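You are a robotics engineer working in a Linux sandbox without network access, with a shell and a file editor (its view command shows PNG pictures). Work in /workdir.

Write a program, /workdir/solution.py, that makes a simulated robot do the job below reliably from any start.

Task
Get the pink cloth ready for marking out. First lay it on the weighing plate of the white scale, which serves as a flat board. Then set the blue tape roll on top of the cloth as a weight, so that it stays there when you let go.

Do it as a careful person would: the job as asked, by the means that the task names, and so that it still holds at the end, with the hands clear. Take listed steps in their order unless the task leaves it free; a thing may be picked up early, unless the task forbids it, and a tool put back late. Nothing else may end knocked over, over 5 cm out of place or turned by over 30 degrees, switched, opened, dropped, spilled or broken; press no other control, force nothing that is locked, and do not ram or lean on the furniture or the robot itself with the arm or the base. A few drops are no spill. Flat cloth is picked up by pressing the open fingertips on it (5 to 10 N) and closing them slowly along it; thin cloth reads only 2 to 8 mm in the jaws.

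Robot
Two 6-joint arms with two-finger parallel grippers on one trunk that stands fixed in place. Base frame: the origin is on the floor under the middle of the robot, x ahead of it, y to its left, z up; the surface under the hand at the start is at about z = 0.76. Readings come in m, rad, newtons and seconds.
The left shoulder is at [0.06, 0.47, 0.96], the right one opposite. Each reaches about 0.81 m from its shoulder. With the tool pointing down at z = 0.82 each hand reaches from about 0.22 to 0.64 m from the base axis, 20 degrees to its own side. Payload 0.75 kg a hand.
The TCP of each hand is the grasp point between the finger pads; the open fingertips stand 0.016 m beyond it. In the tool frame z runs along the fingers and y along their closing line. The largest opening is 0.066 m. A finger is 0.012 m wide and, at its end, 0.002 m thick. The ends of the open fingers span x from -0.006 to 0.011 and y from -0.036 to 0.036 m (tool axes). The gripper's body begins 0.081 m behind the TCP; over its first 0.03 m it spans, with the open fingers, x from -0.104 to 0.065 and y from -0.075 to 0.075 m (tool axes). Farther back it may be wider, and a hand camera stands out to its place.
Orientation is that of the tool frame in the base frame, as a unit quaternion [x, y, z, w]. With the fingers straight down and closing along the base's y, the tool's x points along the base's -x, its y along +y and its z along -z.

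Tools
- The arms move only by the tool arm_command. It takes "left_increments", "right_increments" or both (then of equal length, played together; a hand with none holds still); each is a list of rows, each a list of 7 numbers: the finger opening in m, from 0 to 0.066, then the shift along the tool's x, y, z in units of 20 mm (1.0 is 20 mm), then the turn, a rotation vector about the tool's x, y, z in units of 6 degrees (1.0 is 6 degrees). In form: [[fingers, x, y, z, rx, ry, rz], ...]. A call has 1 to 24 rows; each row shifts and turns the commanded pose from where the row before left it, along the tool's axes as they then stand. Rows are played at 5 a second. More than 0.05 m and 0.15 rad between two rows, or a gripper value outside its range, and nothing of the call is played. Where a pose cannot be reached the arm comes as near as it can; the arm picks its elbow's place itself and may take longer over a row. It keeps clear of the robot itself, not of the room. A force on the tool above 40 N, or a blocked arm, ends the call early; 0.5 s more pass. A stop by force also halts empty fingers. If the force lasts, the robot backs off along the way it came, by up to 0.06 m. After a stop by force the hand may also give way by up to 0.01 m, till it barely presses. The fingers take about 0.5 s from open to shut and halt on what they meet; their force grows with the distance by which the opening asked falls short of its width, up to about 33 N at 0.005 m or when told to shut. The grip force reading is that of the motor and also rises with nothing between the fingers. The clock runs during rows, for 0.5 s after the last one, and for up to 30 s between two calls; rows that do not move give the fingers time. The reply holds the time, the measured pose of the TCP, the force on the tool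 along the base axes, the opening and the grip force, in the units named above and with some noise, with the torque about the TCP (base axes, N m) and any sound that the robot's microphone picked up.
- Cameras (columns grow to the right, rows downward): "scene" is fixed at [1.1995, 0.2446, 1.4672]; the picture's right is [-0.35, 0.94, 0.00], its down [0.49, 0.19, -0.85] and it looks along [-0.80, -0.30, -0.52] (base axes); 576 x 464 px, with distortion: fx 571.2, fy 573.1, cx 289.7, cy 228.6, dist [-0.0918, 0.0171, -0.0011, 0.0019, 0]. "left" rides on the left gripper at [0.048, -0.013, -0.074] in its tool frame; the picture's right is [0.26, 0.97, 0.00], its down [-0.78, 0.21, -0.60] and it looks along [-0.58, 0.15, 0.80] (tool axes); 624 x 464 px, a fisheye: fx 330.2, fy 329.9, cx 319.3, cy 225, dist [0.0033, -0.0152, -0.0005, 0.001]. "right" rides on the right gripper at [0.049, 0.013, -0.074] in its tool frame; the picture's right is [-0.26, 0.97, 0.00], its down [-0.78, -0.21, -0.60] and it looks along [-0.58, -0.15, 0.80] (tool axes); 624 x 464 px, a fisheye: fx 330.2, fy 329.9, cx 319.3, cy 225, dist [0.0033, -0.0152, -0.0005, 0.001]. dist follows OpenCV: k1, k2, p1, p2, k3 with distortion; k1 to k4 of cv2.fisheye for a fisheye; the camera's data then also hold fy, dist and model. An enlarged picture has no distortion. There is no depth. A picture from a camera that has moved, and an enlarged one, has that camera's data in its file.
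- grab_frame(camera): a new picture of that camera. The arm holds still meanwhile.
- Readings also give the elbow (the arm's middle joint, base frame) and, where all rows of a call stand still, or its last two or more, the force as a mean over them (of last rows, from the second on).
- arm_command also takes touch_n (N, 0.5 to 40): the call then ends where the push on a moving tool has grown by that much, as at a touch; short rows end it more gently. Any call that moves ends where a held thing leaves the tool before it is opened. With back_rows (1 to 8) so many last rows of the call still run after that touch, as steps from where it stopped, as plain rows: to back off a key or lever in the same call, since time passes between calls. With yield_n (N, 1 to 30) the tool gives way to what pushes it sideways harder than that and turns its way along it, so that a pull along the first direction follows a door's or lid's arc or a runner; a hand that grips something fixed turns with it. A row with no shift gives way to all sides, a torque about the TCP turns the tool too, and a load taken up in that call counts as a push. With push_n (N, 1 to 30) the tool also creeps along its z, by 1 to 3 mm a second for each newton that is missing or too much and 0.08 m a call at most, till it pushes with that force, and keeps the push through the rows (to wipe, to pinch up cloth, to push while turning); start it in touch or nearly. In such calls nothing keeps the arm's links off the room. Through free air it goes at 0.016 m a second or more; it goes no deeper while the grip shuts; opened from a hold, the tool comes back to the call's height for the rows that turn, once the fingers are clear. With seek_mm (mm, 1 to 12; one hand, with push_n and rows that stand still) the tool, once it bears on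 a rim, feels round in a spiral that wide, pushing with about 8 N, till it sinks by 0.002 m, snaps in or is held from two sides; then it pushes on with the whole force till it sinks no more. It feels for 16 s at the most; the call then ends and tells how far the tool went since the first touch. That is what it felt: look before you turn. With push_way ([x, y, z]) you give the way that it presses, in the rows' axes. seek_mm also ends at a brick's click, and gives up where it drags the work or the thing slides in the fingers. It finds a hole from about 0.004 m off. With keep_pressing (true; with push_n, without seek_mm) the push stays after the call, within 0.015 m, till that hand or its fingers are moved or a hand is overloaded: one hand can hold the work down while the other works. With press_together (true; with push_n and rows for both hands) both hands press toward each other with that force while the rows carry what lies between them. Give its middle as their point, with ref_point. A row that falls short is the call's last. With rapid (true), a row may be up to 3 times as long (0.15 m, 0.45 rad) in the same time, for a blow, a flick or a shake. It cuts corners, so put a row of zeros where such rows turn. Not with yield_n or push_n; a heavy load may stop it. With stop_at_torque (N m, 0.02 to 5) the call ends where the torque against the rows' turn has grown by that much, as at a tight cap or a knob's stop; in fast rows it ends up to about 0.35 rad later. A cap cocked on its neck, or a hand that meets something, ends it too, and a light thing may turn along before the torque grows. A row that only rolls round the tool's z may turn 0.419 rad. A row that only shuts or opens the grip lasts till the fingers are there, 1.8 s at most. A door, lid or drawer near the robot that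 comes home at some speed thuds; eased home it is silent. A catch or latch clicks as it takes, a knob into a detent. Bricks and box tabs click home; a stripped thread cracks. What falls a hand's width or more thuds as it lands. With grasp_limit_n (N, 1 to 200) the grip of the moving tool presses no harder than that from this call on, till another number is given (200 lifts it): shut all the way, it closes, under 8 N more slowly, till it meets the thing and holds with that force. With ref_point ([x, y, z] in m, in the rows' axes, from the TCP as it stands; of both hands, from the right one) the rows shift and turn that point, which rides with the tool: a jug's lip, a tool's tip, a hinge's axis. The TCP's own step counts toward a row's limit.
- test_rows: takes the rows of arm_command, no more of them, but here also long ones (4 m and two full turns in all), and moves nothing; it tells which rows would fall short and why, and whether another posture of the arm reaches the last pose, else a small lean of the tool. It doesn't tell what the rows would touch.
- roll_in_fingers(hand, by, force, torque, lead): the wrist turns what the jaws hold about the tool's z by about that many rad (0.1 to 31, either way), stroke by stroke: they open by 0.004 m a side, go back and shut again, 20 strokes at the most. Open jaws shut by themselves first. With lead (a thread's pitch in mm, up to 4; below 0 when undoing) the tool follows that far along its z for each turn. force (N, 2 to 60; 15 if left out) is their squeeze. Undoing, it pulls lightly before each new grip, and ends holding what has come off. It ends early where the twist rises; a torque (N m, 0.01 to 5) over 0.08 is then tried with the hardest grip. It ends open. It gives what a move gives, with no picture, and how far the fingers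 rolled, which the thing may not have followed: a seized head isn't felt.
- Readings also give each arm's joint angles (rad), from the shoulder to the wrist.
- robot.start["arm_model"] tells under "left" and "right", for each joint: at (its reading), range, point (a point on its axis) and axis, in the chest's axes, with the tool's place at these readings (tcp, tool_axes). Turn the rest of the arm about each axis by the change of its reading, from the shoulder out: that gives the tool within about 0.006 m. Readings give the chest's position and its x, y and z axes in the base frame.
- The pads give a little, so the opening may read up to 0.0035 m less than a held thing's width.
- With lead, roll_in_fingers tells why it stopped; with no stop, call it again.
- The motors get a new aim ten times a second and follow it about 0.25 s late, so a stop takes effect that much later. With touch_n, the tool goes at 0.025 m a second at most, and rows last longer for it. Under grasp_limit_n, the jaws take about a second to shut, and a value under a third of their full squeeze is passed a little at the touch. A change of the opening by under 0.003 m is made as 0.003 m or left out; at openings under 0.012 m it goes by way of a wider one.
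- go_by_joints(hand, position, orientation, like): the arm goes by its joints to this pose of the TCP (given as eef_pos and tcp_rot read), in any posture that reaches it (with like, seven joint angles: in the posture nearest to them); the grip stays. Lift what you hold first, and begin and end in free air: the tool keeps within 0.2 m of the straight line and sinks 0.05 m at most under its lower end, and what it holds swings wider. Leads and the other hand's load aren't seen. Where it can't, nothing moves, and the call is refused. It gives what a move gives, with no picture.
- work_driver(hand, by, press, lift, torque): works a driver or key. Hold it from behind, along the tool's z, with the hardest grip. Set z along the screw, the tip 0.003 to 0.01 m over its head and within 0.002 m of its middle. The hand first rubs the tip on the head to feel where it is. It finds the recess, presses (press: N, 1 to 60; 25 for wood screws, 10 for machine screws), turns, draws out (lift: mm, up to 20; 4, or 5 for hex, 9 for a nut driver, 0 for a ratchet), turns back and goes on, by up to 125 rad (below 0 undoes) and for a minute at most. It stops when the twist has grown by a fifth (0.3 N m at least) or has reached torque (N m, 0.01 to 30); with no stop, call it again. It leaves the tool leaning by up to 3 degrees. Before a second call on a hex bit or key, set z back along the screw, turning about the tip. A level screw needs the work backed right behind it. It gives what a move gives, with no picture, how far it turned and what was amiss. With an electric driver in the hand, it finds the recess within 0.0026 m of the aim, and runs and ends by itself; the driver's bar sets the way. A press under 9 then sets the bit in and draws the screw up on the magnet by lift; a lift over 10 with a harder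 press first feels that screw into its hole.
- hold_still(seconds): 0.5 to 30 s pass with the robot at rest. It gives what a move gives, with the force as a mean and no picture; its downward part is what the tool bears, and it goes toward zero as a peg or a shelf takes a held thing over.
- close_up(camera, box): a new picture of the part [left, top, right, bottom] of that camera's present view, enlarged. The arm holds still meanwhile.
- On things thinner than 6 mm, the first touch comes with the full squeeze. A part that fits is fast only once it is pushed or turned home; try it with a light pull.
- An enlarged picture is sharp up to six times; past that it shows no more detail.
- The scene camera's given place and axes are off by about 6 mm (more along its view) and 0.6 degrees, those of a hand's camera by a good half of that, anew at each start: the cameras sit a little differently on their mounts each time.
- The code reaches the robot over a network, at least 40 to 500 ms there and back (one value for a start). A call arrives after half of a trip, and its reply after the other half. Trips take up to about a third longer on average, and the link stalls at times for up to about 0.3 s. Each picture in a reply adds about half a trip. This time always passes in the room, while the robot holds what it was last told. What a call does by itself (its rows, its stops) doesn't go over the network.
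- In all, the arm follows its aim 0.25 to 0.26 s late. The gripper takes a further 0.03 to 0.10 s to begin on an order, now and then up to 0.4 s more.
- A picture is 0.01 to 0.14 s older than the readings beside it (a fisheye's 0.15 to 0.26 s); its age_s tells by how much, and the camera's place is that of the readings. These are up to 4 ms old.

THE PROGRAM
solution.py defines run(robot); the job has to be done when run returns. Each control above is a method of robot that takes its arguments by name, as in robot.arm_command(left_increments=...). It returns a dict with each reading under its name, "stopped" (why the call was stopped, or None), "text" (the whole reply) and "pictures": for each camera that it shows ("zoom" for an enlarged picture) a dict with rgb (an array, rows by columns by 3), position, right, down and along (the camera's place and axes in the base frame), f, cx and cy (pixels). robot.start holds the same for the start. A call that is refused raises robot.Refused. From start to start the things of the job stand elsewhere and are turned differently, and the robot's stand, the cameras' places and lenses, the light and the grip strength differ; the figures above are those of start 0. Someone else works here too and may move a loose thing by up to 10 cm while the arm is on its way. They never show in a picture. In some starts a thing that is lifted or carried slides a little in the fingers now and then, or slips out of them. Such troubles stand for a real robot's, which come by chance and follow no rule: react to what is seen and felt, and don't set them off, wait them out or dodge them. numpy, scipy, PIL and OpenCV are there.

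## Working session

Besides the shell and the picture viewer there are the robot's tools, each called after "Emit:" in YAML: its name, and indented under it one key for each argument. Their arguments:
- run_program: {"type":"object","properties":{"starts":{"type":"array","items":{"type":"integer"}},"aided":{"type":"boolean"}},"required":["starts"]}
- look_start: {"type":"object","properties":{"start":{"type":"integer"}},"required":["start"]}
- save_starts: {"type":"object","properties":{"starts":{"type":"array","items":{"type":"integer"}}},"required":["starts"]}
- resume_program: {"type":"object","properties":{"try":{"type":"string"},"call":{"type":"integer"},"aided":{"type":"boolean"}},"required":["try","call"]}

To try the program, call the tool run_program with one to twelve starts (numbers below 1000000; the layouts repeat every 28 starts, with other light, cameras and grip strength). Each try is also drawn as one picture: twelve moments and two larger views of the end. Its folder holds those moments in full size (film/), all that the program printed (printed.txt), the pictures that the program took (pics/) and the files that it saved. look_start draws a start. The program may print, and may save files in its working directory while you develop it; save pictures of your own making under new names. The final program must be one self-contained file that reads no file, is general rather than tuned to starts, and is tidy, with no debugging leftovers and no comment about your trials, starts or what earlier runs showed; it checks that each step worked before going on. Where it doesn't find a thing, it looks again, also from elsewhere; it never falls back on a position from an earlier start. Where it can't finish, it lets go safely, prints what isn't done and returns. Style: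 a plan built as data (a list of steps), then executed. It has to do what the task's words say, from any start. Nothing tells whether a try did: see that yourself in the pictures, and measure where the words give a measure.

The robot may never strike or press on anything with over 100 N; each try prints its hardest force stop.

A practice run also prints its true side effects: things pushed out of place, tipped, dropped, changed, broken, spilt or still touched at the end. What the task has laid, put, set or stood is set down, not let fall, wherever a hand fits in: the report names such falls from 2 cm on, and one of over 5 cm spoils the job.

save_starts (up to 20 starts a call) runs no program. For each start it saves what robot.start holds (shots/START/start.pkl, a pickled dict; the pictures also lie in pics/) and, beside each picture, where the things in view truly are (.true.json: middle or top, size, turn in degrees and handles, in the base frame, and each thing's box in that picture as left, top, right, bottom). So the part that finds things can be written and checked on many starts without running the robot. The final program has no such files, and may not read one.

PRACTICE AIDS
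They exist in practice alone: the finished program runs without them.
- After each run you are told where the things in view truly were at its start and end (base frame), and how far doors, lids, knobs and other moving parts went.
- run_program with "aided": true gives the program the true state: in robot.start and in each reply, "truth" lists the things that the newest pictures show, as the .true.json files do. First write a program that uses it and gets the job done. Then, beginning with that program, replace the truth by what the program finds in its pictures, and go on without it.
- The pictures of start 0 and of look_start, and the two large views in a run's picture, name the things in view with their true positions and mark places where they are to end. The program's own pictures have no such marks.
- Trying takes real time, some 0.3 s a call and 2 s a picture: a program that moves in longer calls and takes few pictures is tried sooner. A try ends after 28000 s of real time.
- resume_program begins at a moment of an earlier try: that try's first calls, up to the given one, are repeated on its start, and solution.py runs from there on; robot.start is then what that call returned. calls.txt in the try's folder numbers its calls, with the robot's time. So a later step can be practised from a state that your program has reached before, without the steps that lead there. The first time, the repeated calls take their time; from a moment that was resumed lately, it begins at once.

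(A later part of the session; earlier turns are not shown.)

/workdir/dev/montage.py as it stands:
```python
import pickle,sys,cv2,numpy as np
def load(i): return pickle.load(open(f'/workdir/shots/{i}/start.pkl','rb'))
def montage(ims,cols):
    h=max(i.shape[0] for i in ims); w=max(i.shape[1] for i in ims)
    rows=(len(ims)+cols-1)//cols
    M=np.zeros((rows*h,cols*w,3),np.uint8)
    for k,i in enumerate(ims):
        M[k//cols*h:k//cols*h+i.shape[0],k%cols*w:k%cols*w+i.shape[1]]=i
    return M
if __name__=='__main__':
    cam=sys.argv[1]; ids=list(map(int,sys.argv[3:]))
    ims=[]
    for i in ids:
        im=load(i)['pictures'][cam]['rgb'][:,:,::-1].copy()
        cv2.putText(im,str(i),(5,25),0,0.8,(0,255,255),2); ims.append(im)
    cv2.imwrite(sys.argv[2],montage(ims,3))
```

View /workdir/viz/m1.png

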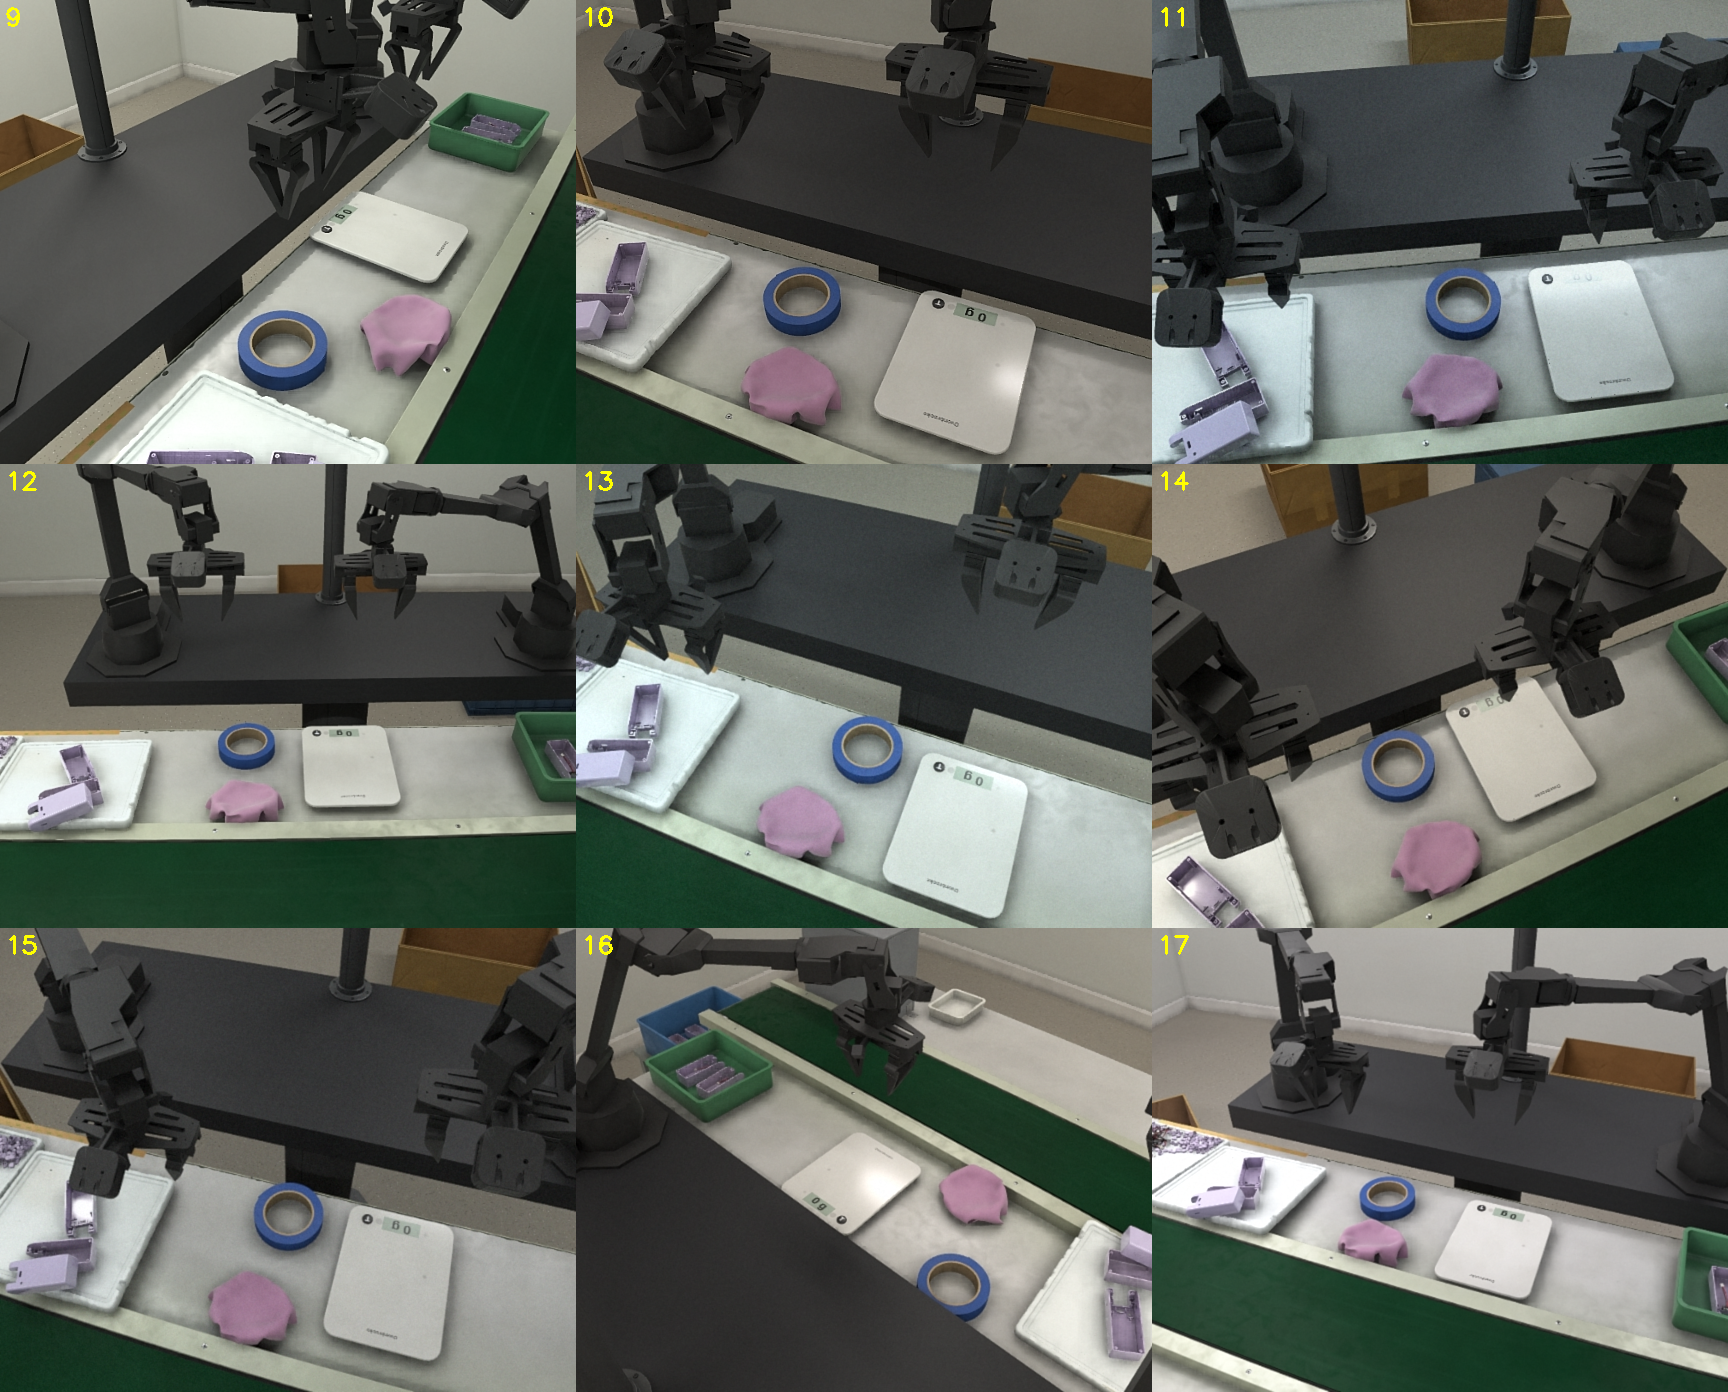

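View /workdir/viz/m2.png

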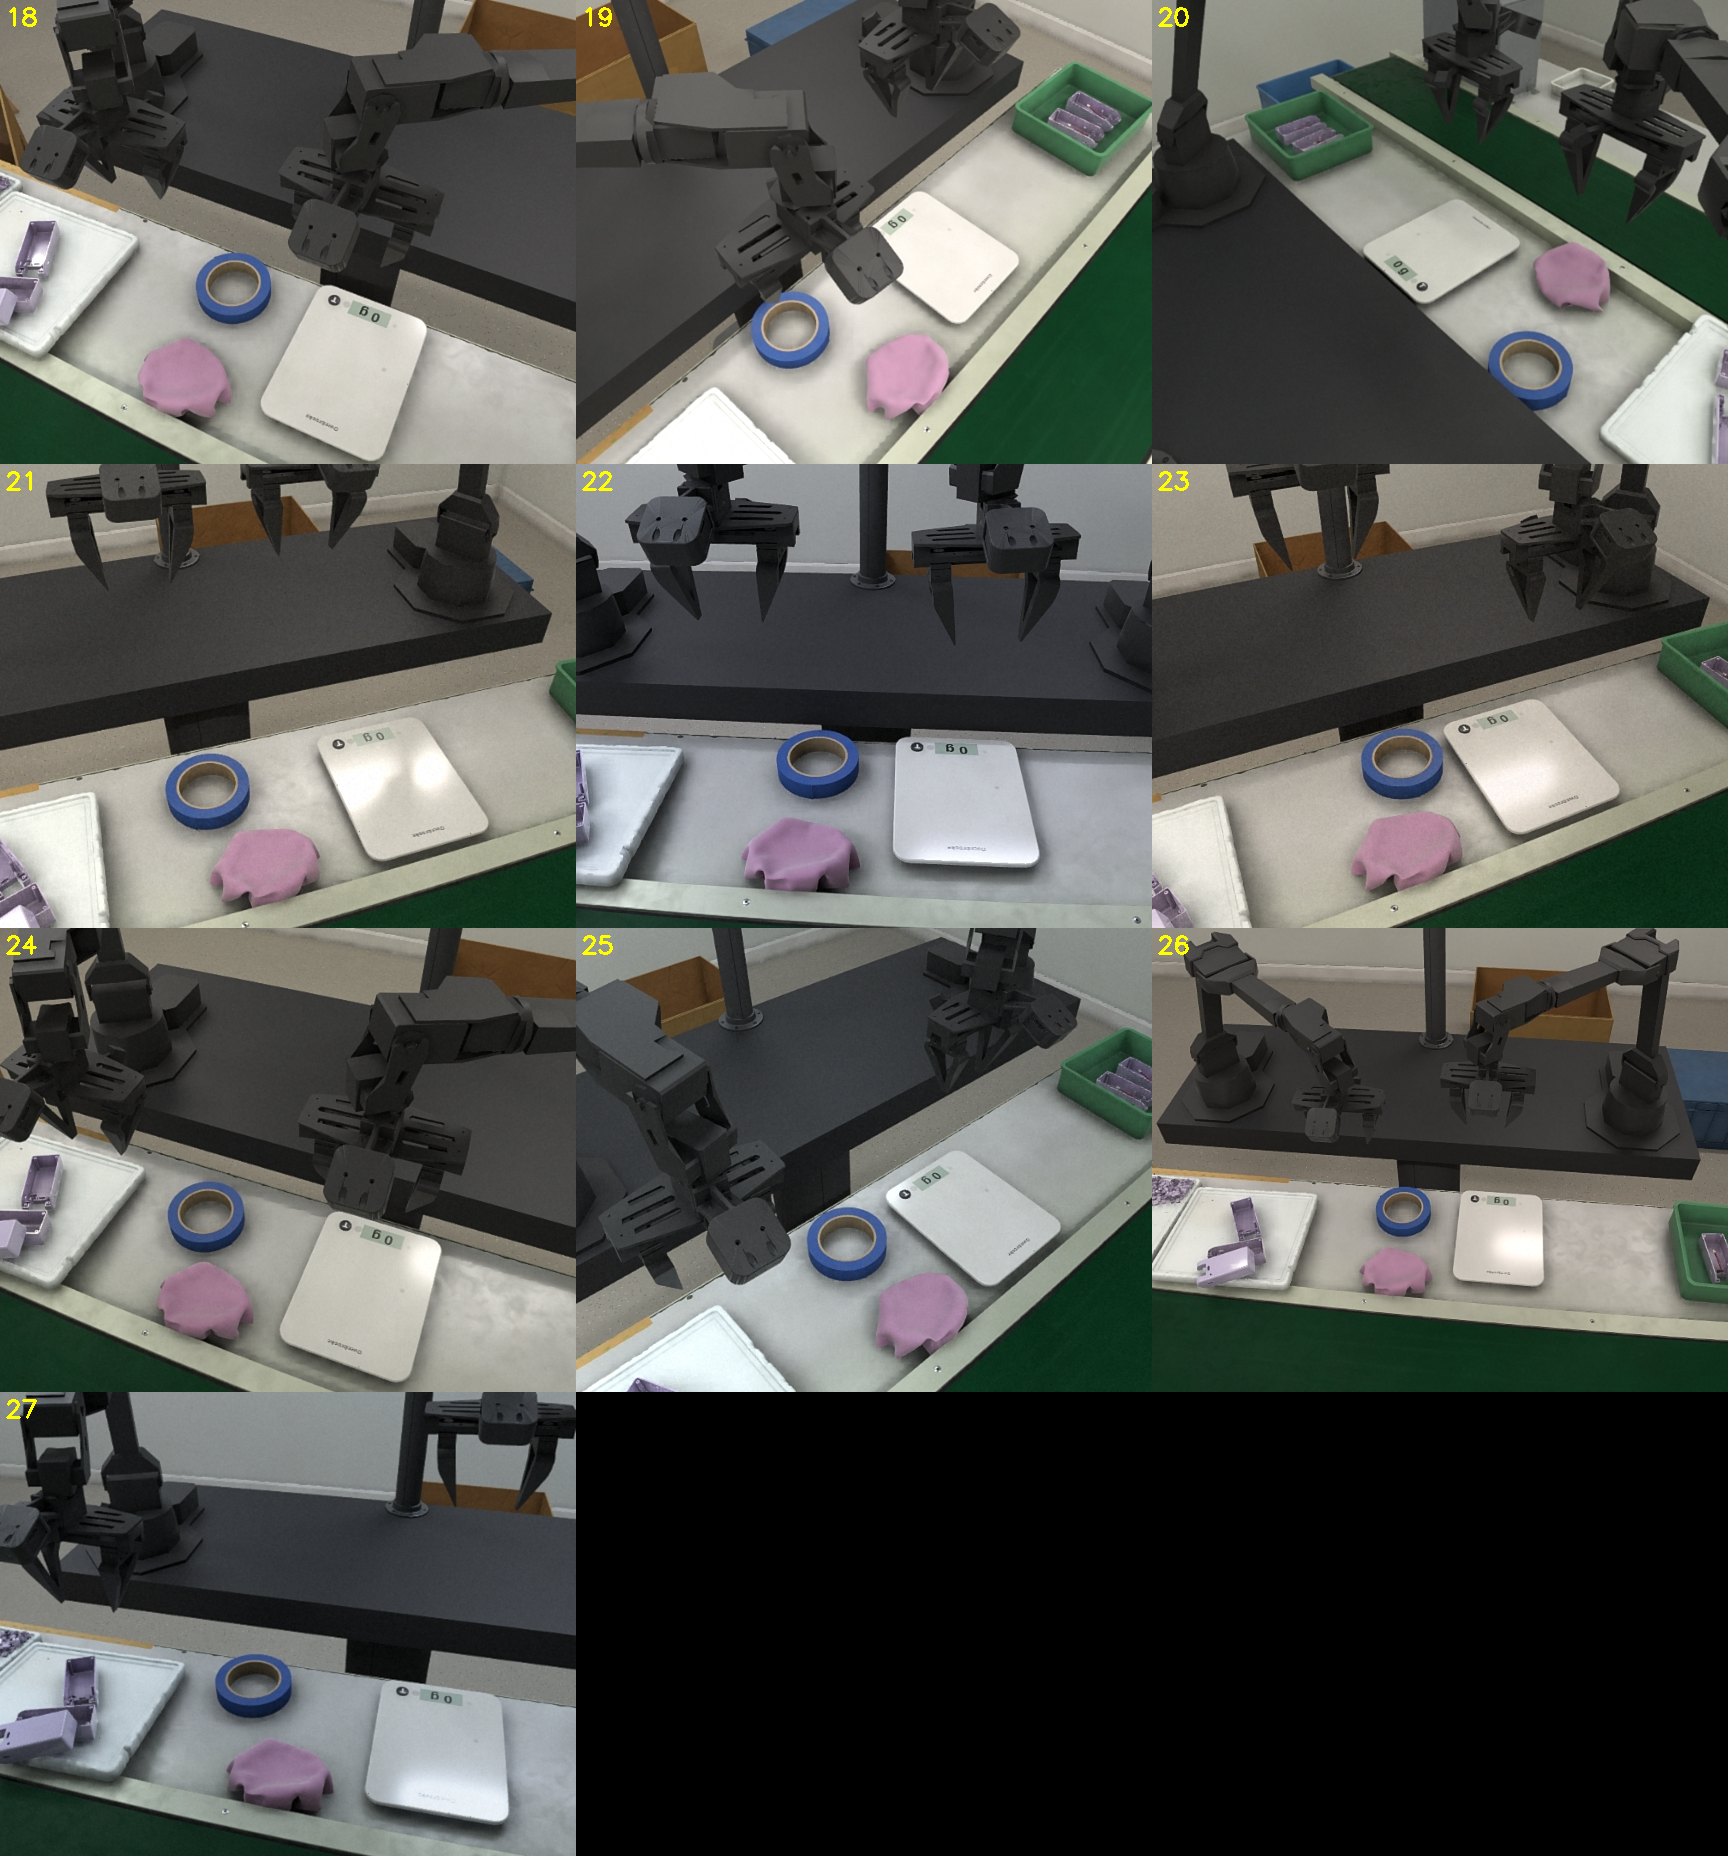

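```bash
cd /workdir; cat > dev/kin.py <<'E'
import numpy as np, pickle, json
from scipy.spatial.transform import Rotation as Rot
def load(i): return pickle.load(open(f'/workdir/shots/{i}/start.pkl','rb'))
def truth(i):
    T={}
    for c in ('scene','left','right'):
        for t in json.load(open(f'/workdir/shots/{i}/pics/000_{c}.true.json'))['things']: T.setdefault(t['name'],t)
    return T
if __name__=='__main__':
    m=load(0)['arm_model']['right']
    P=np.array(m['point'])
    print(np.linalg.norm(P[3]-P[1]),np.linalg.norm(P[5]-P[3]),np.linalg.norm(np.array(m['tcp'])-P[5]))
    L=np.array([.06,.47]);R=np.array([.06,-.47])
    for i in range(28):
        T=truth(i)
        c=np.array(T['pink cloth']['centre'][:2]);p=np.array(T['kitchen scale pan']['top'][:2]);t=np.array(T['masking tape']['centre'][:2])
        n=np.linalg.norm
        print(i,'L: cloth %.3f pan %.3f tape %.3f | R: cloth %.3f pan %.3f tape %.3f'%(n(c-L),n(p-L),n(t-L),n(c-R),n(p-R),n(t-R)), ' best cloth %.3f best tape %.3f'%(min(max(n(c-L),n(p-L)),max(n(c-R),n(p-R))),min(max(n(t-L),n(p-L)),max(n(t-R),n(p-R)))))
E
python3 dev/kin.py; python3 dev/montage.py left viz/m3.png 1 2 3 4 5 6
```

```text
0.3058173474477862 0.30005892754590724 0.19971264356569915
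0 L: cloth 0.709 pan 0.506 tape 0.696 | R: cloth 0.560 pan 0.683 tape 0.401  best cloth 0.683 best tape 0.683
1 L: cloth 0.709 pan 0.496 tape 0.698 | R: cloth 0.560 pan 0.644 tape 0.384  best cloth 0.644 best tape 0.644
2 L: cloth 0.670 pan 0.480 tape 0.612 | R: cloth 0.594 pan 0.717 tape 0.465  best cloth 0.670 best tape 0.612
3 L: cloth 0.600 pan 0.390 tape 0.573 | R: cloth 0.598 pan 0.713 tape 0.473  best cloth 0.600 best tape 0.573
4 L: cloth 0.820 pan 0.640 tape 0.793 | R: cloth 0.542 pan 0.625 tape 0.401  best cloth 0.625 best tape 0.625
5 L: cloth 0.600 pan 0.400 tape 0.613 | R: cloth 0.598 pan 0.719 tape 0.409  best cloth 0.600 best tape 0.613
6 L: cloth 0.640 pan 0.434 tape 0.605 | R: cloth 0.560 pan 0.672 tape 0.433  best cloth 0.640 best tape 0.605
7 L: cloth 0.600 pan 0.397 tape 0.561 | R: cloth 0.598 pan 0.718 tape 0.482  best cloth 0.600 best tape 0.561
8 L: cloth 0.723 pan 0.518 tape 0.736 | R: cloth 0.489 pan 0.608 tape 0.325  best cloth 0.608 best tape 0.608
9 L: cloth 0.640 pan 0.426 tape 0.679 | R: cloth 0.560 pan 0.667 tape 0.396  best cloth 0.640 best tape 0.667
10 L: cloth 0.640 pan 0.426 tape 0.616 | R: cloth 0.560 pan 0.667 tape 0.431  best cloth 0.640 best tape 0.616
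11 L: cloth 0.767 pan 0.546 tape 0.680 | R: cloth 0.458 pan 0.578 tape 0.377  best cloth 0.578 best tape 0.578
12 L: cloth 0.792 pan 0.584 tape 0.722 | R: cloth 0.500 pan 0.567 tape 0.368  best cloth 0.567 best tape 0.567
13 L: cloth 0.709 pan 0.502 tape 0.585 | R: cloth 0.560 pan 0.688 tape 0.491  best cloth 0.688 best tape 0.585
14 L: cloth 0.681 pan 0.467 tape 0.605 | R: cloth 0.523 pan 0.622 tape 0.427  best cloth 0.622 best tape 0.605
15 L: cloth 0.632 pan 0.433 tape 0.524 | R: cloth 0.630 pan 0.738 tape 0.542  best cloth 0.632 best tape 0.524
16 L: cloth 0.681 pan 0.469 tape 0.681 | R: cloth 0.523 pan 0.624 tape 0.344  best cloth 0.624 best tape 0.624
17 L: cloth 0.681 pan 0.472 tape 0.645 | R: cloth 0.523 pan 0.659 tape 0.411  best cloth 0.659 best tape 0.645
18 L: cloth 0.709 pan 0.497 tape 0.636 | R: cloth 0.560 pan 0.645 tape 0.440  best cloth 0.645 best tape 0.636
19 L: cloth 0.640 pan 0.435 tape 0.617 | R: cloth 0.560 pan 0.673 tape 0.408  best cloth 0.640 best tape 0.617
20 L: cloth 0.640 pan 0.435 tape 0.626 | R: cloth 0.560 pan 0.673 tape 0.397  best cloth 0.640 best tape 0.626
21 L: cloth 0.632 pan 0.445 tape 0.586 | R: cloth 0.630 pan 0.765 tape 0.507  best cloth 0.632 best tape 0.586
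22 L: cloth 0.640 pan 0.428 tape 0.559 | R: cloth 0.560 pan 0.668 tape 0.465  best cloth 0.640 best tape 0.559
23 L: cloth 0.681 pan 0.478 tape 0.571 | R: cloth 0.523 pan 0.652 tape 0.472  best cloth 0.652 best tape 0.571
24 L: cloth 0.723 pan 0.517 tape 0.723 | R: cloth 0.489 pan 0.585 tape 0.349  best cloth 0.585 best tape 0.585
25 L: cloth 0.750 pan 0.572 tape 0.677 | R: cloth 0.528 pan 0.610 tape 0.414  best cloth 0.610 best tape 0.610
26 L: cloth 0.632 pan 0.429 tape 0.546 | R: cloth 0.630 pan 0.736 tape 0.531  best cloth 0.632 best tape 0.546
27 L: cloth 0.709 pan 0.507 tape 0.699 | R: cloth 0.560 pan 0.653 tape 0.388  best cloth 0.653 best tape 0.653
```

View /workdir/viz/m3.png

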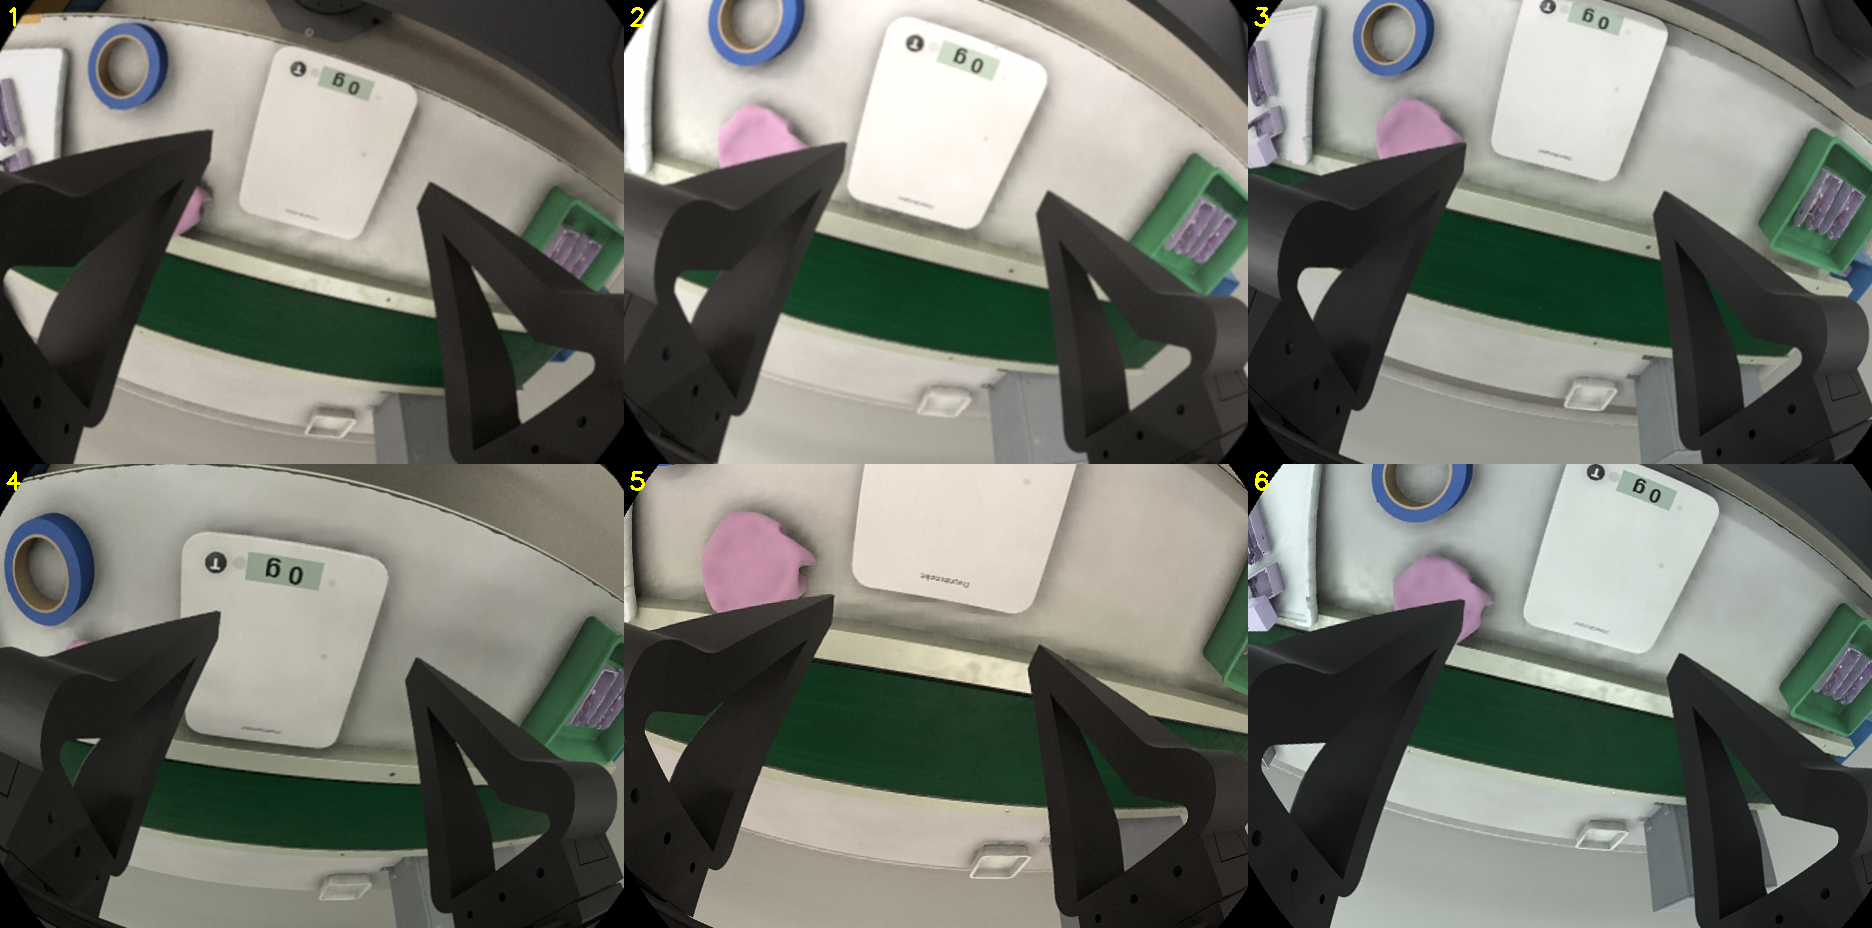

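```bash
cd /workdir; cat > dev/lib0.py <<'E'
import numpy as np, cv2, pickle
from scipy.spatial.transform import Rotation as Rot
np.set_printoptions(precision=4,suppress=True,linewidth=200)
SH={'left':np.array([.06,.47,.96]),'right':np.array([.06,-.47,.96])}
DOWN=np.diag([-1.,1,-1])
def ori(yaw,lean):
    return Rot.from_euler('z',yaw).as_matrix()@Rot.from_euler('y',-lean).as_matrix()@DOWN
class Bot:
    def __init__(s,robot):
        s.r=robot; s.last=robot.start; s.log=[]
        s.cmd={h:s.pose(h) for h in SH}; s.grip={h:s.last[h+'_grip_width'] for h in SH}
        s.truth={}; s.note(robot.start,'start')
    def note(s,rep,tag):
        if 'left_eef_pos' in rep: s.last=rep
        tr=rep.get('truth')
        if tr:
            for t in (tr['things'] if isinstance(tr,dict) else tr): s.truth[t['name']]=t
        s.log.append((tag,rep))
        return rep
    def pose(s,h): return np.array(s.last[h+'_eef_pos']),Rot.from_quat(s.last[h+'_tcp_rot']).as_matrix()
    def rows(s,h,p,R,grip,step,n=None):
        p0,R0=s.cmd[h]; rv=Rot.from_matrix(R0.T@R).as_rotvec()
        n=n or max(1,int(np.ceil(max(np.linalg.norm(p-p0)/step,np.linalg.norm(rv)/0.12))))
        out=[]
        for i in range(n):
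            Ri=R0@Rot.from_rotvec(rv*i/n).as_matrix()
            out.append([grip,*map(float,Ri.T@(p-p0)/n/0.02),*map(float,np.degrees(rv/n)/6)])
        return out
    def move(s,h,p,R=None,grip=None,step=0.03,n=None,tag='',**kw):
        p=np.array(p,float); R=s.cmd[h][1] if R is None else R
        grip=s.grip[h] if grip is None else grip
        rows=s.rows(h,p,R,grip,step,n)
        for i in range(0,len(rows),24):
            rep=s.note(s.r.arm_command(**{h+'_increments':rows[i:i+24]},**kw),tag)
            if rep['stopped']: break
        s.cmd[h]=(p,R); s.grip[h]=grip
        if rep['stopped']: s.cmd[h]=s.pose(h)
        pm,Rm=s.pose(h)
        print(f"{tag:10s} t={rep['clock']:.1f} {h} p={pm} err={(pm-p)*1000} rerr={np.degrees(Rot.from_matrix(Rm@R.T).as_rotvec())} F={rep[h+'_wrist_force']} w={rep[h+'_grip_width']} ff={rep[h+'_finger_force']} stop={rep['stopped']} pics={list(rep.get('pictures',{}))}")
        return rep
    def look(s,*cams,tag='look'):
        for c in cams: rep=s.note(s.r.grab_frame(camera=c),tag+':'+c)
        for n in ('pink cloth','masking tape'):
            if n in s.truth: print('   ',tag,{k:v for k,v in s.truth[n].items() if k!='box'})
        return rep
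    def save(s): pickle.dump(s.log,open('log.pkl','wb'))
E
cat > dev/e1.py <<'E'
def run(robot):
    b=Bot(robot)
    print(type(robot.start.get('truth')), str(robot.start.get('truth'))[:300])
    c=np.array(b.truth['pink cloth']['centre']); pan=np.array(b.truth['kitchen scale pan']['top'])
    h='right'
    def az(p): return np.arctan2(p[1]-SH[h][1],p[0]-SH[h][0])
    rep=b.move('left',[0.33,0.33,0.98],ori(-0.5,0.1),tag='park')
    print(rep['text'])
    lean=np.radians(32)
    R=ori(az(c),lean)
    b.move(h,[c[0],c[1],0.90],R,tag='above')
    b.move(h,b.cmd[h][0],n=2,tag='still')
    b.move(h,b.cmd[h][0],n=2,tag='still')
    rep=b.look('right','scene','left')
    print(rep['text'], rep.keys())
    b.move(h,[c[0],c[1],0.83],R,step=0.015,tag='down')
    b.look('right')
    b.move(h,[c[0],c[1],0.79],R,step=0.01,tag='down')
    b.look('right','scene')
    b.move(h,b.cmd[h][0],grip=0.0,n=4,tag='shut')
    b.look('right','scene')
    b.move(h,[c[0],c[1],0.87],R,step=0.01,tag='up')
    b.look('right','scene','left')
    R2=ori(az(pan),lean)
    b.move(h,[pan[0],pan[1],0.87],R2,step=0.02,tag='over')
    b.look('right','scene','left')
    b.move(h,[pan[0],pan[1],0.815],R2,step=0.01,tag='lower')
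    b.look('right','scene','left')
    b.move(h,b.cmd[h][0],grip=0.066,n=4,tag='open')
    b.look('right','scene')
    b.move(h,b.cmd[h][0]-R2[:,2]*0.1,R2,step=0.015,tag='back')
    b.look('right','scene','left')
    b.save()
E
cat dev/lib0.py dev/e1.py > solution.py
```

```text
(no output)
```

Emit:
run_program:
  starts: [0]
  aided: true

```text
start 0: the program ran to its end; ended at 28 s after 34 calls; force stops 0; side effects: none; picture: runs/003_start0/film.png
truly, at the start (base frame, m): pink cloth middle [0.481, -0.101, 0.778], its own corners [[0.476, -0.095, 0.761], [0.501, -0.119, 0.761], [0.494, -0.095, 0.761], [0.465, -0.088, 0.761]], 31% lying open; kitchen scale pan top [0.418, 0.112, 0.778], turned -90.0 degrees; masking tape middle [0.329, -0.172, 0.772], turned -19.0 degrees; fan shell middle [0.529, -0.403, 0.824], turned -71.0 degrees; fan shell middle [0.492, -0.398, 0.809], turned -67.0 degrees; fan shell middle [0.401, -0.414, 0.797], turned 31.0 degrees; foam tray middle [0.425, -0.425, 0.785], turned -88.0 degrees; kitchen scale tare button middle [0.314, 0.057, 0.779], slid to -0.0 (shut 0.0, open 0.002); kitchen scale middle [0.4, 0.112, 0.769], turned -90.0 degrees; small button middle [0.345, -0.582, 0.782], turned 15.0 degrees; small button middle [0.353, -0.588, 0.782], turned 32.0 degrees; small button middle [0.325, -0.584, 0.787], turned 100.0 degrees; small button middle [0.342, -0.593, 0.789], turned -38.0 degrees; small button middle [0.327, -0.582, 0.783], turned 53.0 degrees; small button middle [0.336, -0.585, 0.781], turned -62.0 degrees; small button middle [0.304, -0.578, 0.785], turned -121.0 degrees
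truly, at the end (base frame, m): pink cloth middle [0.481, -0.101, 0.777], its own corners [[0.476, -0.095, 0.761], [0.502, -0.119, 0.761], [0.494, -0.095, 0.761], [0.465, -0.088, 0.761]], 31% lying open; kitchen scale pan top [0.418, 0.112, 0.778], turned -90.0 degrees; masking tape middle [0.329, -0.172, 0.772], turned -19.0 degrees; kitchen scale middle [0.4, 0.112, 0.769], turned -90.0 degrees; kitchen scale tare button middle [0.314, 0.057, 0.779], slid to -0.0 (shut 0.0, open 0.002); socket lead middle [0.388, 0.506, 0.783], turned to -80.0 degrees (shut 0.0, open 105.0); wired fan shell middle [0.39, 0.51, 0.777], turned 4.0 degrees; charging socket middle [0.413, 0.512, 0.77], turned 4.0 degrees; passed tote middle [0.385, 0.54, 0.79], turned -92.0 degrees; socket lead middle [0.388, 0.584, 0.783], turned to -80.0 degrees (shut 0.0, open 105.0); wired fan shell middle [0.39, 0.585, 0.777], turned -2.0 degrees; charging socket middle [0.413, 0.584, 0.77], turned -2.0 degrees
truly, parts that move: kitchen scale tare button slides from 0 (shut) to 2 (open) mm: -0 at the start, -0 to -0 on the way, -0 at the end; socket lead turns from 0 (shut) to 105 (open) degrees: -80 at the start, -80 to -80 on the way, -80 at the end; socket lead turns from 0 (shut) to 105 (open) degrees: -80 at the start, -80 to -80 on the way, -80 at the end
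p=[0.4197 0.1082 0.8676] err=[ 1.7 -3.8 -2.4] rerr=[-0.7125 -0.4151 -0.2598] F=[-15.8, -26.7, -0.8] w=0.0 ff=23.2 stop=None pics=[]
    look {'name': 'pink cloth', 'centre': [0.481, -0.101, 0.777], 'corners': [[0.535, -0.098, 0.76], [0.472, -0.032, 0.761], [0.423, -0.125, 0.776], [0.471, -0.172, 0.763]], 'top_z': 0.809, 'own_corners': [[0.476, -0.095, 0.761], [0.502, -0.119, 0.761], [0.494, -0.095, 0.761], [0.465, -0.088, 0.761]], 'lies_open': 0.31}
    look {'name': 'masking tape', 'centre': [0.329, -0.172, 0.772], 'size': [0.112, 0.112, 0.025], 'yaw': -19.0, 'tilt': 0, 'foot_top_z': [0.76, 0.785]}
lower      t=21.7 right p=[0.4209 0.1124 0.819 ] err=[2.9 0.4 4. ] rerr=[-0.3557 -0.6668 -0.0472] F=[4.3, 7.1, 5.7] w=0.0 ff=23.9 stop=None pics=[]
    look {'name': 'pink cloth', 'centre': [0.481, -0.101, 0.777], 'corners': [[0.535, -0.098, 0.76], [0.472, -0.032, 0.761], [0.423, -0.125, 0.776], [0.471, -0.172, 0.763]], 'top_z': 0.809, 'own_corners': [[0.476, -0.095, 0.761], [0.502, -0.119, 0.761], [0.494, -0.095, 0.761], [0.465, -0.088, 0.761]], 'lies_open': 0.31}
    look {'name': 'masking tape', 'centre': [0.329, -0.172, 0.772], 'size': [0.112, 0.112, 0.025], 'yaw': -19.0, 'tilt': 0, 'foot_top_z': [0.76, 0.785]}
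open       t=24.8 right p=[0.4211 0.1118 0.8186] err=[ 3.1 -0.2  3.6] rerr=[-0.5217 -0.8855 -0.0216] F=[2.1, 3.6, -0.8] w=0.066 ff=0.2 stop=None pics=[]
    look {'name': 'pink cloth', 'centre': [0.481, -0.101, 0.777], 'corners': [[0.535, -0.098, 0.76], [0.472, -0.032, 0.761], [0.423, -0.125, 0.776], [0.471, -0.172, 0.763]], 'top_z': 0.809, 'own_corners': [[0.476, -0.095, 0.761], [0.502, -0.119, 0.761], [0.494, -0.095, 0.761], [0.465, -0.088, 0.761]], 'lies_open': 0.31}
    look {'name': 'masking tape', 'centre': [0.329, -0.172, 0.772], 'size': [0.112, 0.112, 0.025], 'yaw': -19.0, 'tilt': 0, 'foot_top_z': [0.76, 0.785]}
back       t=27.1 right p=[0.3924 0.0653 0.8779] err=[  2.1643  -1.5637 -21.9048] rerr=[-1.6514  0.3941 -0.0074] F=[13.0, 19.9, -4.6] w=0.066 ff=0.0 stop=None pics=[]
    look {'name': 'pink cloth', 'centre': [0.481, -0.101, 0.777], 'corners': [[0.535, -0.098, 0.76], [0.472, -0.032, 0.761], [0.423, -0.125, 0.776], [0.471, -0.172, 0.763]], 'top_z': 0.809, 'own_corners': [[0.476, -0.095, 0.761], [0.502, -0.119, 0.761], [0.494, -0.095, 0.761], [0.465, -0.088, 0.761]], 'lies_open': 0.31}
    look {'name': 'masking tape', 'centre': [0.329, -0.172, 0.772], 'size': [0.112, 0.112, 0.025], 'yaw': -19.0, 'tilt': 0, 'foot_top_z': [0.76, 0.785]}
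```

```bash
cd /workdir; ls runs/003_start0 runs/003_start0/*/; grep -v "look {" runs/003_start0/printed.txt | cut -c1-260; cat runs/003_start0/calls.txt | cut -c1-200 | head -50
```

```text
runs/003_start0:
calls.txt
film
film.png
log.pkl
pics
printed.txt
solution.py

runs/003_start0/film/:
00_0s.png
01_5s.png
02_8s.png
03_11s.png
04_14s.png
05_16s.png
06_16s.png
07_20s.png
08_22s.png
09_25s.png
10_27s.png
11_28s.png

runs/003_start0/pics/:
000_left.json
000_left.png
000_right.json
000_right.png
000_scene.json
000_scene.png
006_right.json
006_right.png
007_scene.json
007_scene.png
008_left.json
008_left.png
010_right.json
010_right.png
012_right.json
012_right.png
013_scene.json
013_scene.png
015_right.json
015_right.png
016_scene.json
016_scene.png
018_right.json
018_right.png
019_scene.json
019_scene.png
020_left.json
020_left.png
022_right.json
022_right.png
023_scene.json
023_scene.png
024_left.json
024_left.png
026_right.json
026_right.png
027_scene.json
027_scene.png
028_left.json
028_left.png
030_right.json
030_right.png
031_scene.json
031_scene.png
033_right.json
033_right.png
034_scene.json
034_scene.png
035_left.json
035_left.png
<class 'list'> [{'name': 'pink cloth', 'centre': [0.481, -0.101, 0.778], 'corners': [[0.535, -0.098, 0.76], [0.473, -0.032, 0.761], [0.422, -0.125, 0.776], [0.472, -0.171, 0.764]], 'top_z': 0.81, 'own_corners': [[0.476, -0.095, 0.761], [0.501, -0.119, 0.761], 
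park       t=2.9 left p=[0.3308 0.329  0.9779] err=[ 0.8 -1.  -2.1] rerr=[-0.2041  0.9314  0.2102] F=[11.4, -6.5, 3.6] w=0.066 ff=0.0 stop=None pics=[]
clock: 2.9
left_eef_pos: [0.3308, 0.329, 0.9779]
left_tcp_rot: [0.245, 0.968, -0.016, 0.041]
left_wrist_force: [11.4, -6.5, 3.6]
left_torque: [0.23, 0.31, -0.03]
left_grip_width: 0.066
left_finger_force: 0.0
left_joint angles: [0.471, -0.192, 0.0, 2.063, 0.014, 1.183, -0.03]
left_elbow: [0.0611, 0.469, 1.266]
right_eef_pos: [0.4355, -0.3149, 1.0361]
right_tcp_rot: [-0.001, 1.0, -0.002, -0.005]
right_wrist_force: [-3.1, -1.5, -2.2]
right_torque: [0.15, -0.28, 0.0]
right_grip_width: 0.066
right_finger_force: 0.0
right_joint angles: [0.391, 0.168, 0.0, 1.436, 0.0, 1.548, 0.389]
right_elbow: [0.161, -0.4281, 1.2462]
left joints allow a turn about the tool's z of: [2.967, -2.967]
chest position: [-0.0, 0.0001, 0.9599]
chest axes: [[1.0, 0.0, 0.0], [0.0, 1.0, 0.0], [0.0, 0.0, 1.0]]
above      t=5.2 right p=[ 0.4802 -0.1056  0.9013] err=[-0.8 -4.6  1.3] rerr=[-0.5601  0.2183 -0.5645] F=[-12.6, -10.9, 0.5] w=0.066 ff=0.1 stop=None pics=[]
still      t=6.2 right p=[ 0.4809 -0.1043  0.9006] err=[-0.1 -3.3  0.6] rerr=[-0.5304 -0.0397 -0.3416] F=[-12.3, -10.6, 1.2] w=0.066 ff=0.0 stop=None pics=[]
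still      t=7.3 right p=[ 0.4811 -0.104   0.9008] err=[ 0.1 -3.   0.8] rerr=[-0.5304 -0.0397 -0.3416] F=[-11.0, -9.9, 1.5] w=0.066 ff=0.2 stop=None pics=[]
taken dict_keys(['stopped', 'text', 'taken', 'truth', 'pictures'])
down       t=9.3 right p=[ 0.4844 -0.0998  0.8368] err=[3.4 1.2 6.8] rerr=[-0.0436 -0.664   0.106 ] F=[3.6, 3.0, 5.2] w=0.066 ff=0.0 stop=None pics=[]
down       t=10.9 right p=[ 0.4842 -0.0999  0.7962] err=[3.2 1.1 6.2] rerr=[-0.0824 -0.561   0.1172] F=[1.0, 2.1, 5.3] w=0.066 ff=0.1 stop=None pics=[]
shut       t=13.4 right p=[ 0.4837 -0.0999  0.795 ] err=[2.7 1.1 5. ] rerr=[ 0.1238 -0.4833  0.1763] F=[0.6, -0.2, 3.9] w=0.0 ff=23.4 stop=None pics=[]
up         t=15.9 right p=[ 0.479  -0.106   0.8505] err=[ -2.   -5.  -19.5] rerr=[-1.569   1.2007 -0.1223] F=[-1.5, -1.9, -9.3] w=0.0 ff=23.3 stop=None pics=[]
over       t=19.4 right p=[0.4197 0.1082 0.8676] err=[ 1.7 -3.8 -2.4] rerr=[-0.7125 -0.4151 -0.2598] F=[-15.8, -26.7, -0.8] w=0.0 ff=23.2 stop=None pics=[]
lower      t=21.7 right p=[0.4209 0.1124 0.819 ] err=[2.9 0.4 4. ] rerr=[-0.3557 -0.6668 -0.0472] F=[4.3, 7.1, 5.7] w=0.0 ff=23.9 stop=None pics=[]
open       t=24.8 right p=[0.4211 0.1118 0.8186] err=[ 3.1 -0.2  3.6] rerr=[-0.5217 -0.8855 -0.0216] F=[2.1, 3.6, -0.8] w=0.066 ff=0.2 stop=None pics=[]
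back       t=27.1 right p=[0.3924 0.0653 0.8779] err=[  2.1643  -1.5637 -21.9048] rerr=[-1.6514  0.3941 -0.0074] F=[13.0, 19.9, -4.6] w=0.066 ff=0.0 stop=None pics=[]
1 2.9 s arm_command
2 5.2 s arm_command
3 6.2 s arm_command
4 7.3 s arm_command
5 7.3 s grab_frame
6 7.5 s grab_frame
7 7.7 s grab_frame
8 9.3 s arm_command
9 9.4 s grab_frame
10 10.9 s arm_command
11 11.0 s grab_frame
12 11.2 s grab_frame
13 13.4 s arm_command
14 13.5 s grab_frame
15 13.7 s grab_frame
16 15.9 s arm_command
17 16.0 s grab_frame
18 16.2 s grab_frame
19 16.3 s grab_frame
20 19.4 s arm_command
21 19.5 s grab_frame
22 19.7 s grab_frame
23 19.8 s grab_frame
24 21.7 s arm_command
25 21.8 s grab_frame
26 21.9 s grab_frame
27 22.1 s grab_frame
28 24.8 s arm_command
29 24.9 s grab_frame
30 25.1 s grab_frame
31 27.1 s arm_command
32 27.2 s grab_frame
33 27.4 s grab_frame
34 27.6 s grab_frame
```

View /workdir/runs/003_start0/film.png

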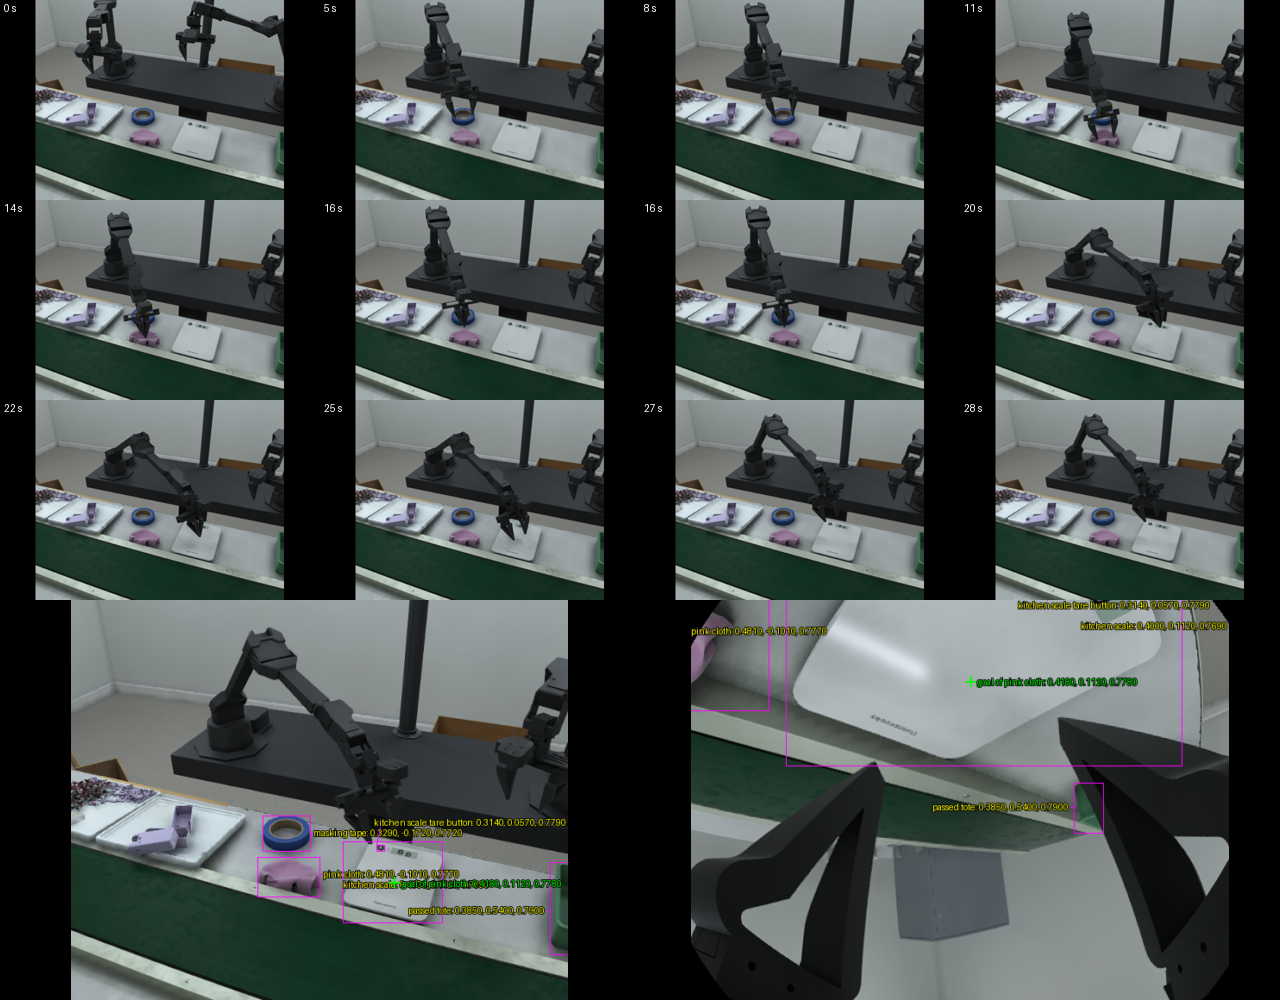

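```bash
cd /workdir; cat > dev/mp.py <<'E'
import sys,cv2,os
sys.path.insert(0,'/workdir/dev')
from montage import montage
out=sys.argv[1]; d=sys.argv[2]; cols=int(sys.argv[3]); ims=[]
for n in sys.argv[4:]:
    im=cv2.imread(os.path.join(d,'pics',n+'.png')); cv2.putText(im,n,(5,25),0,0.7,(0,255,255),2); ims.append(im)
cv2.imwrite(out,montage(ims,cols))
E
python3 dev/mp.py viz/a.png runs/003_start0 3 006_right 010_right 012_right 015_right 013_scene 016_scene
```

```text
(no output)
```

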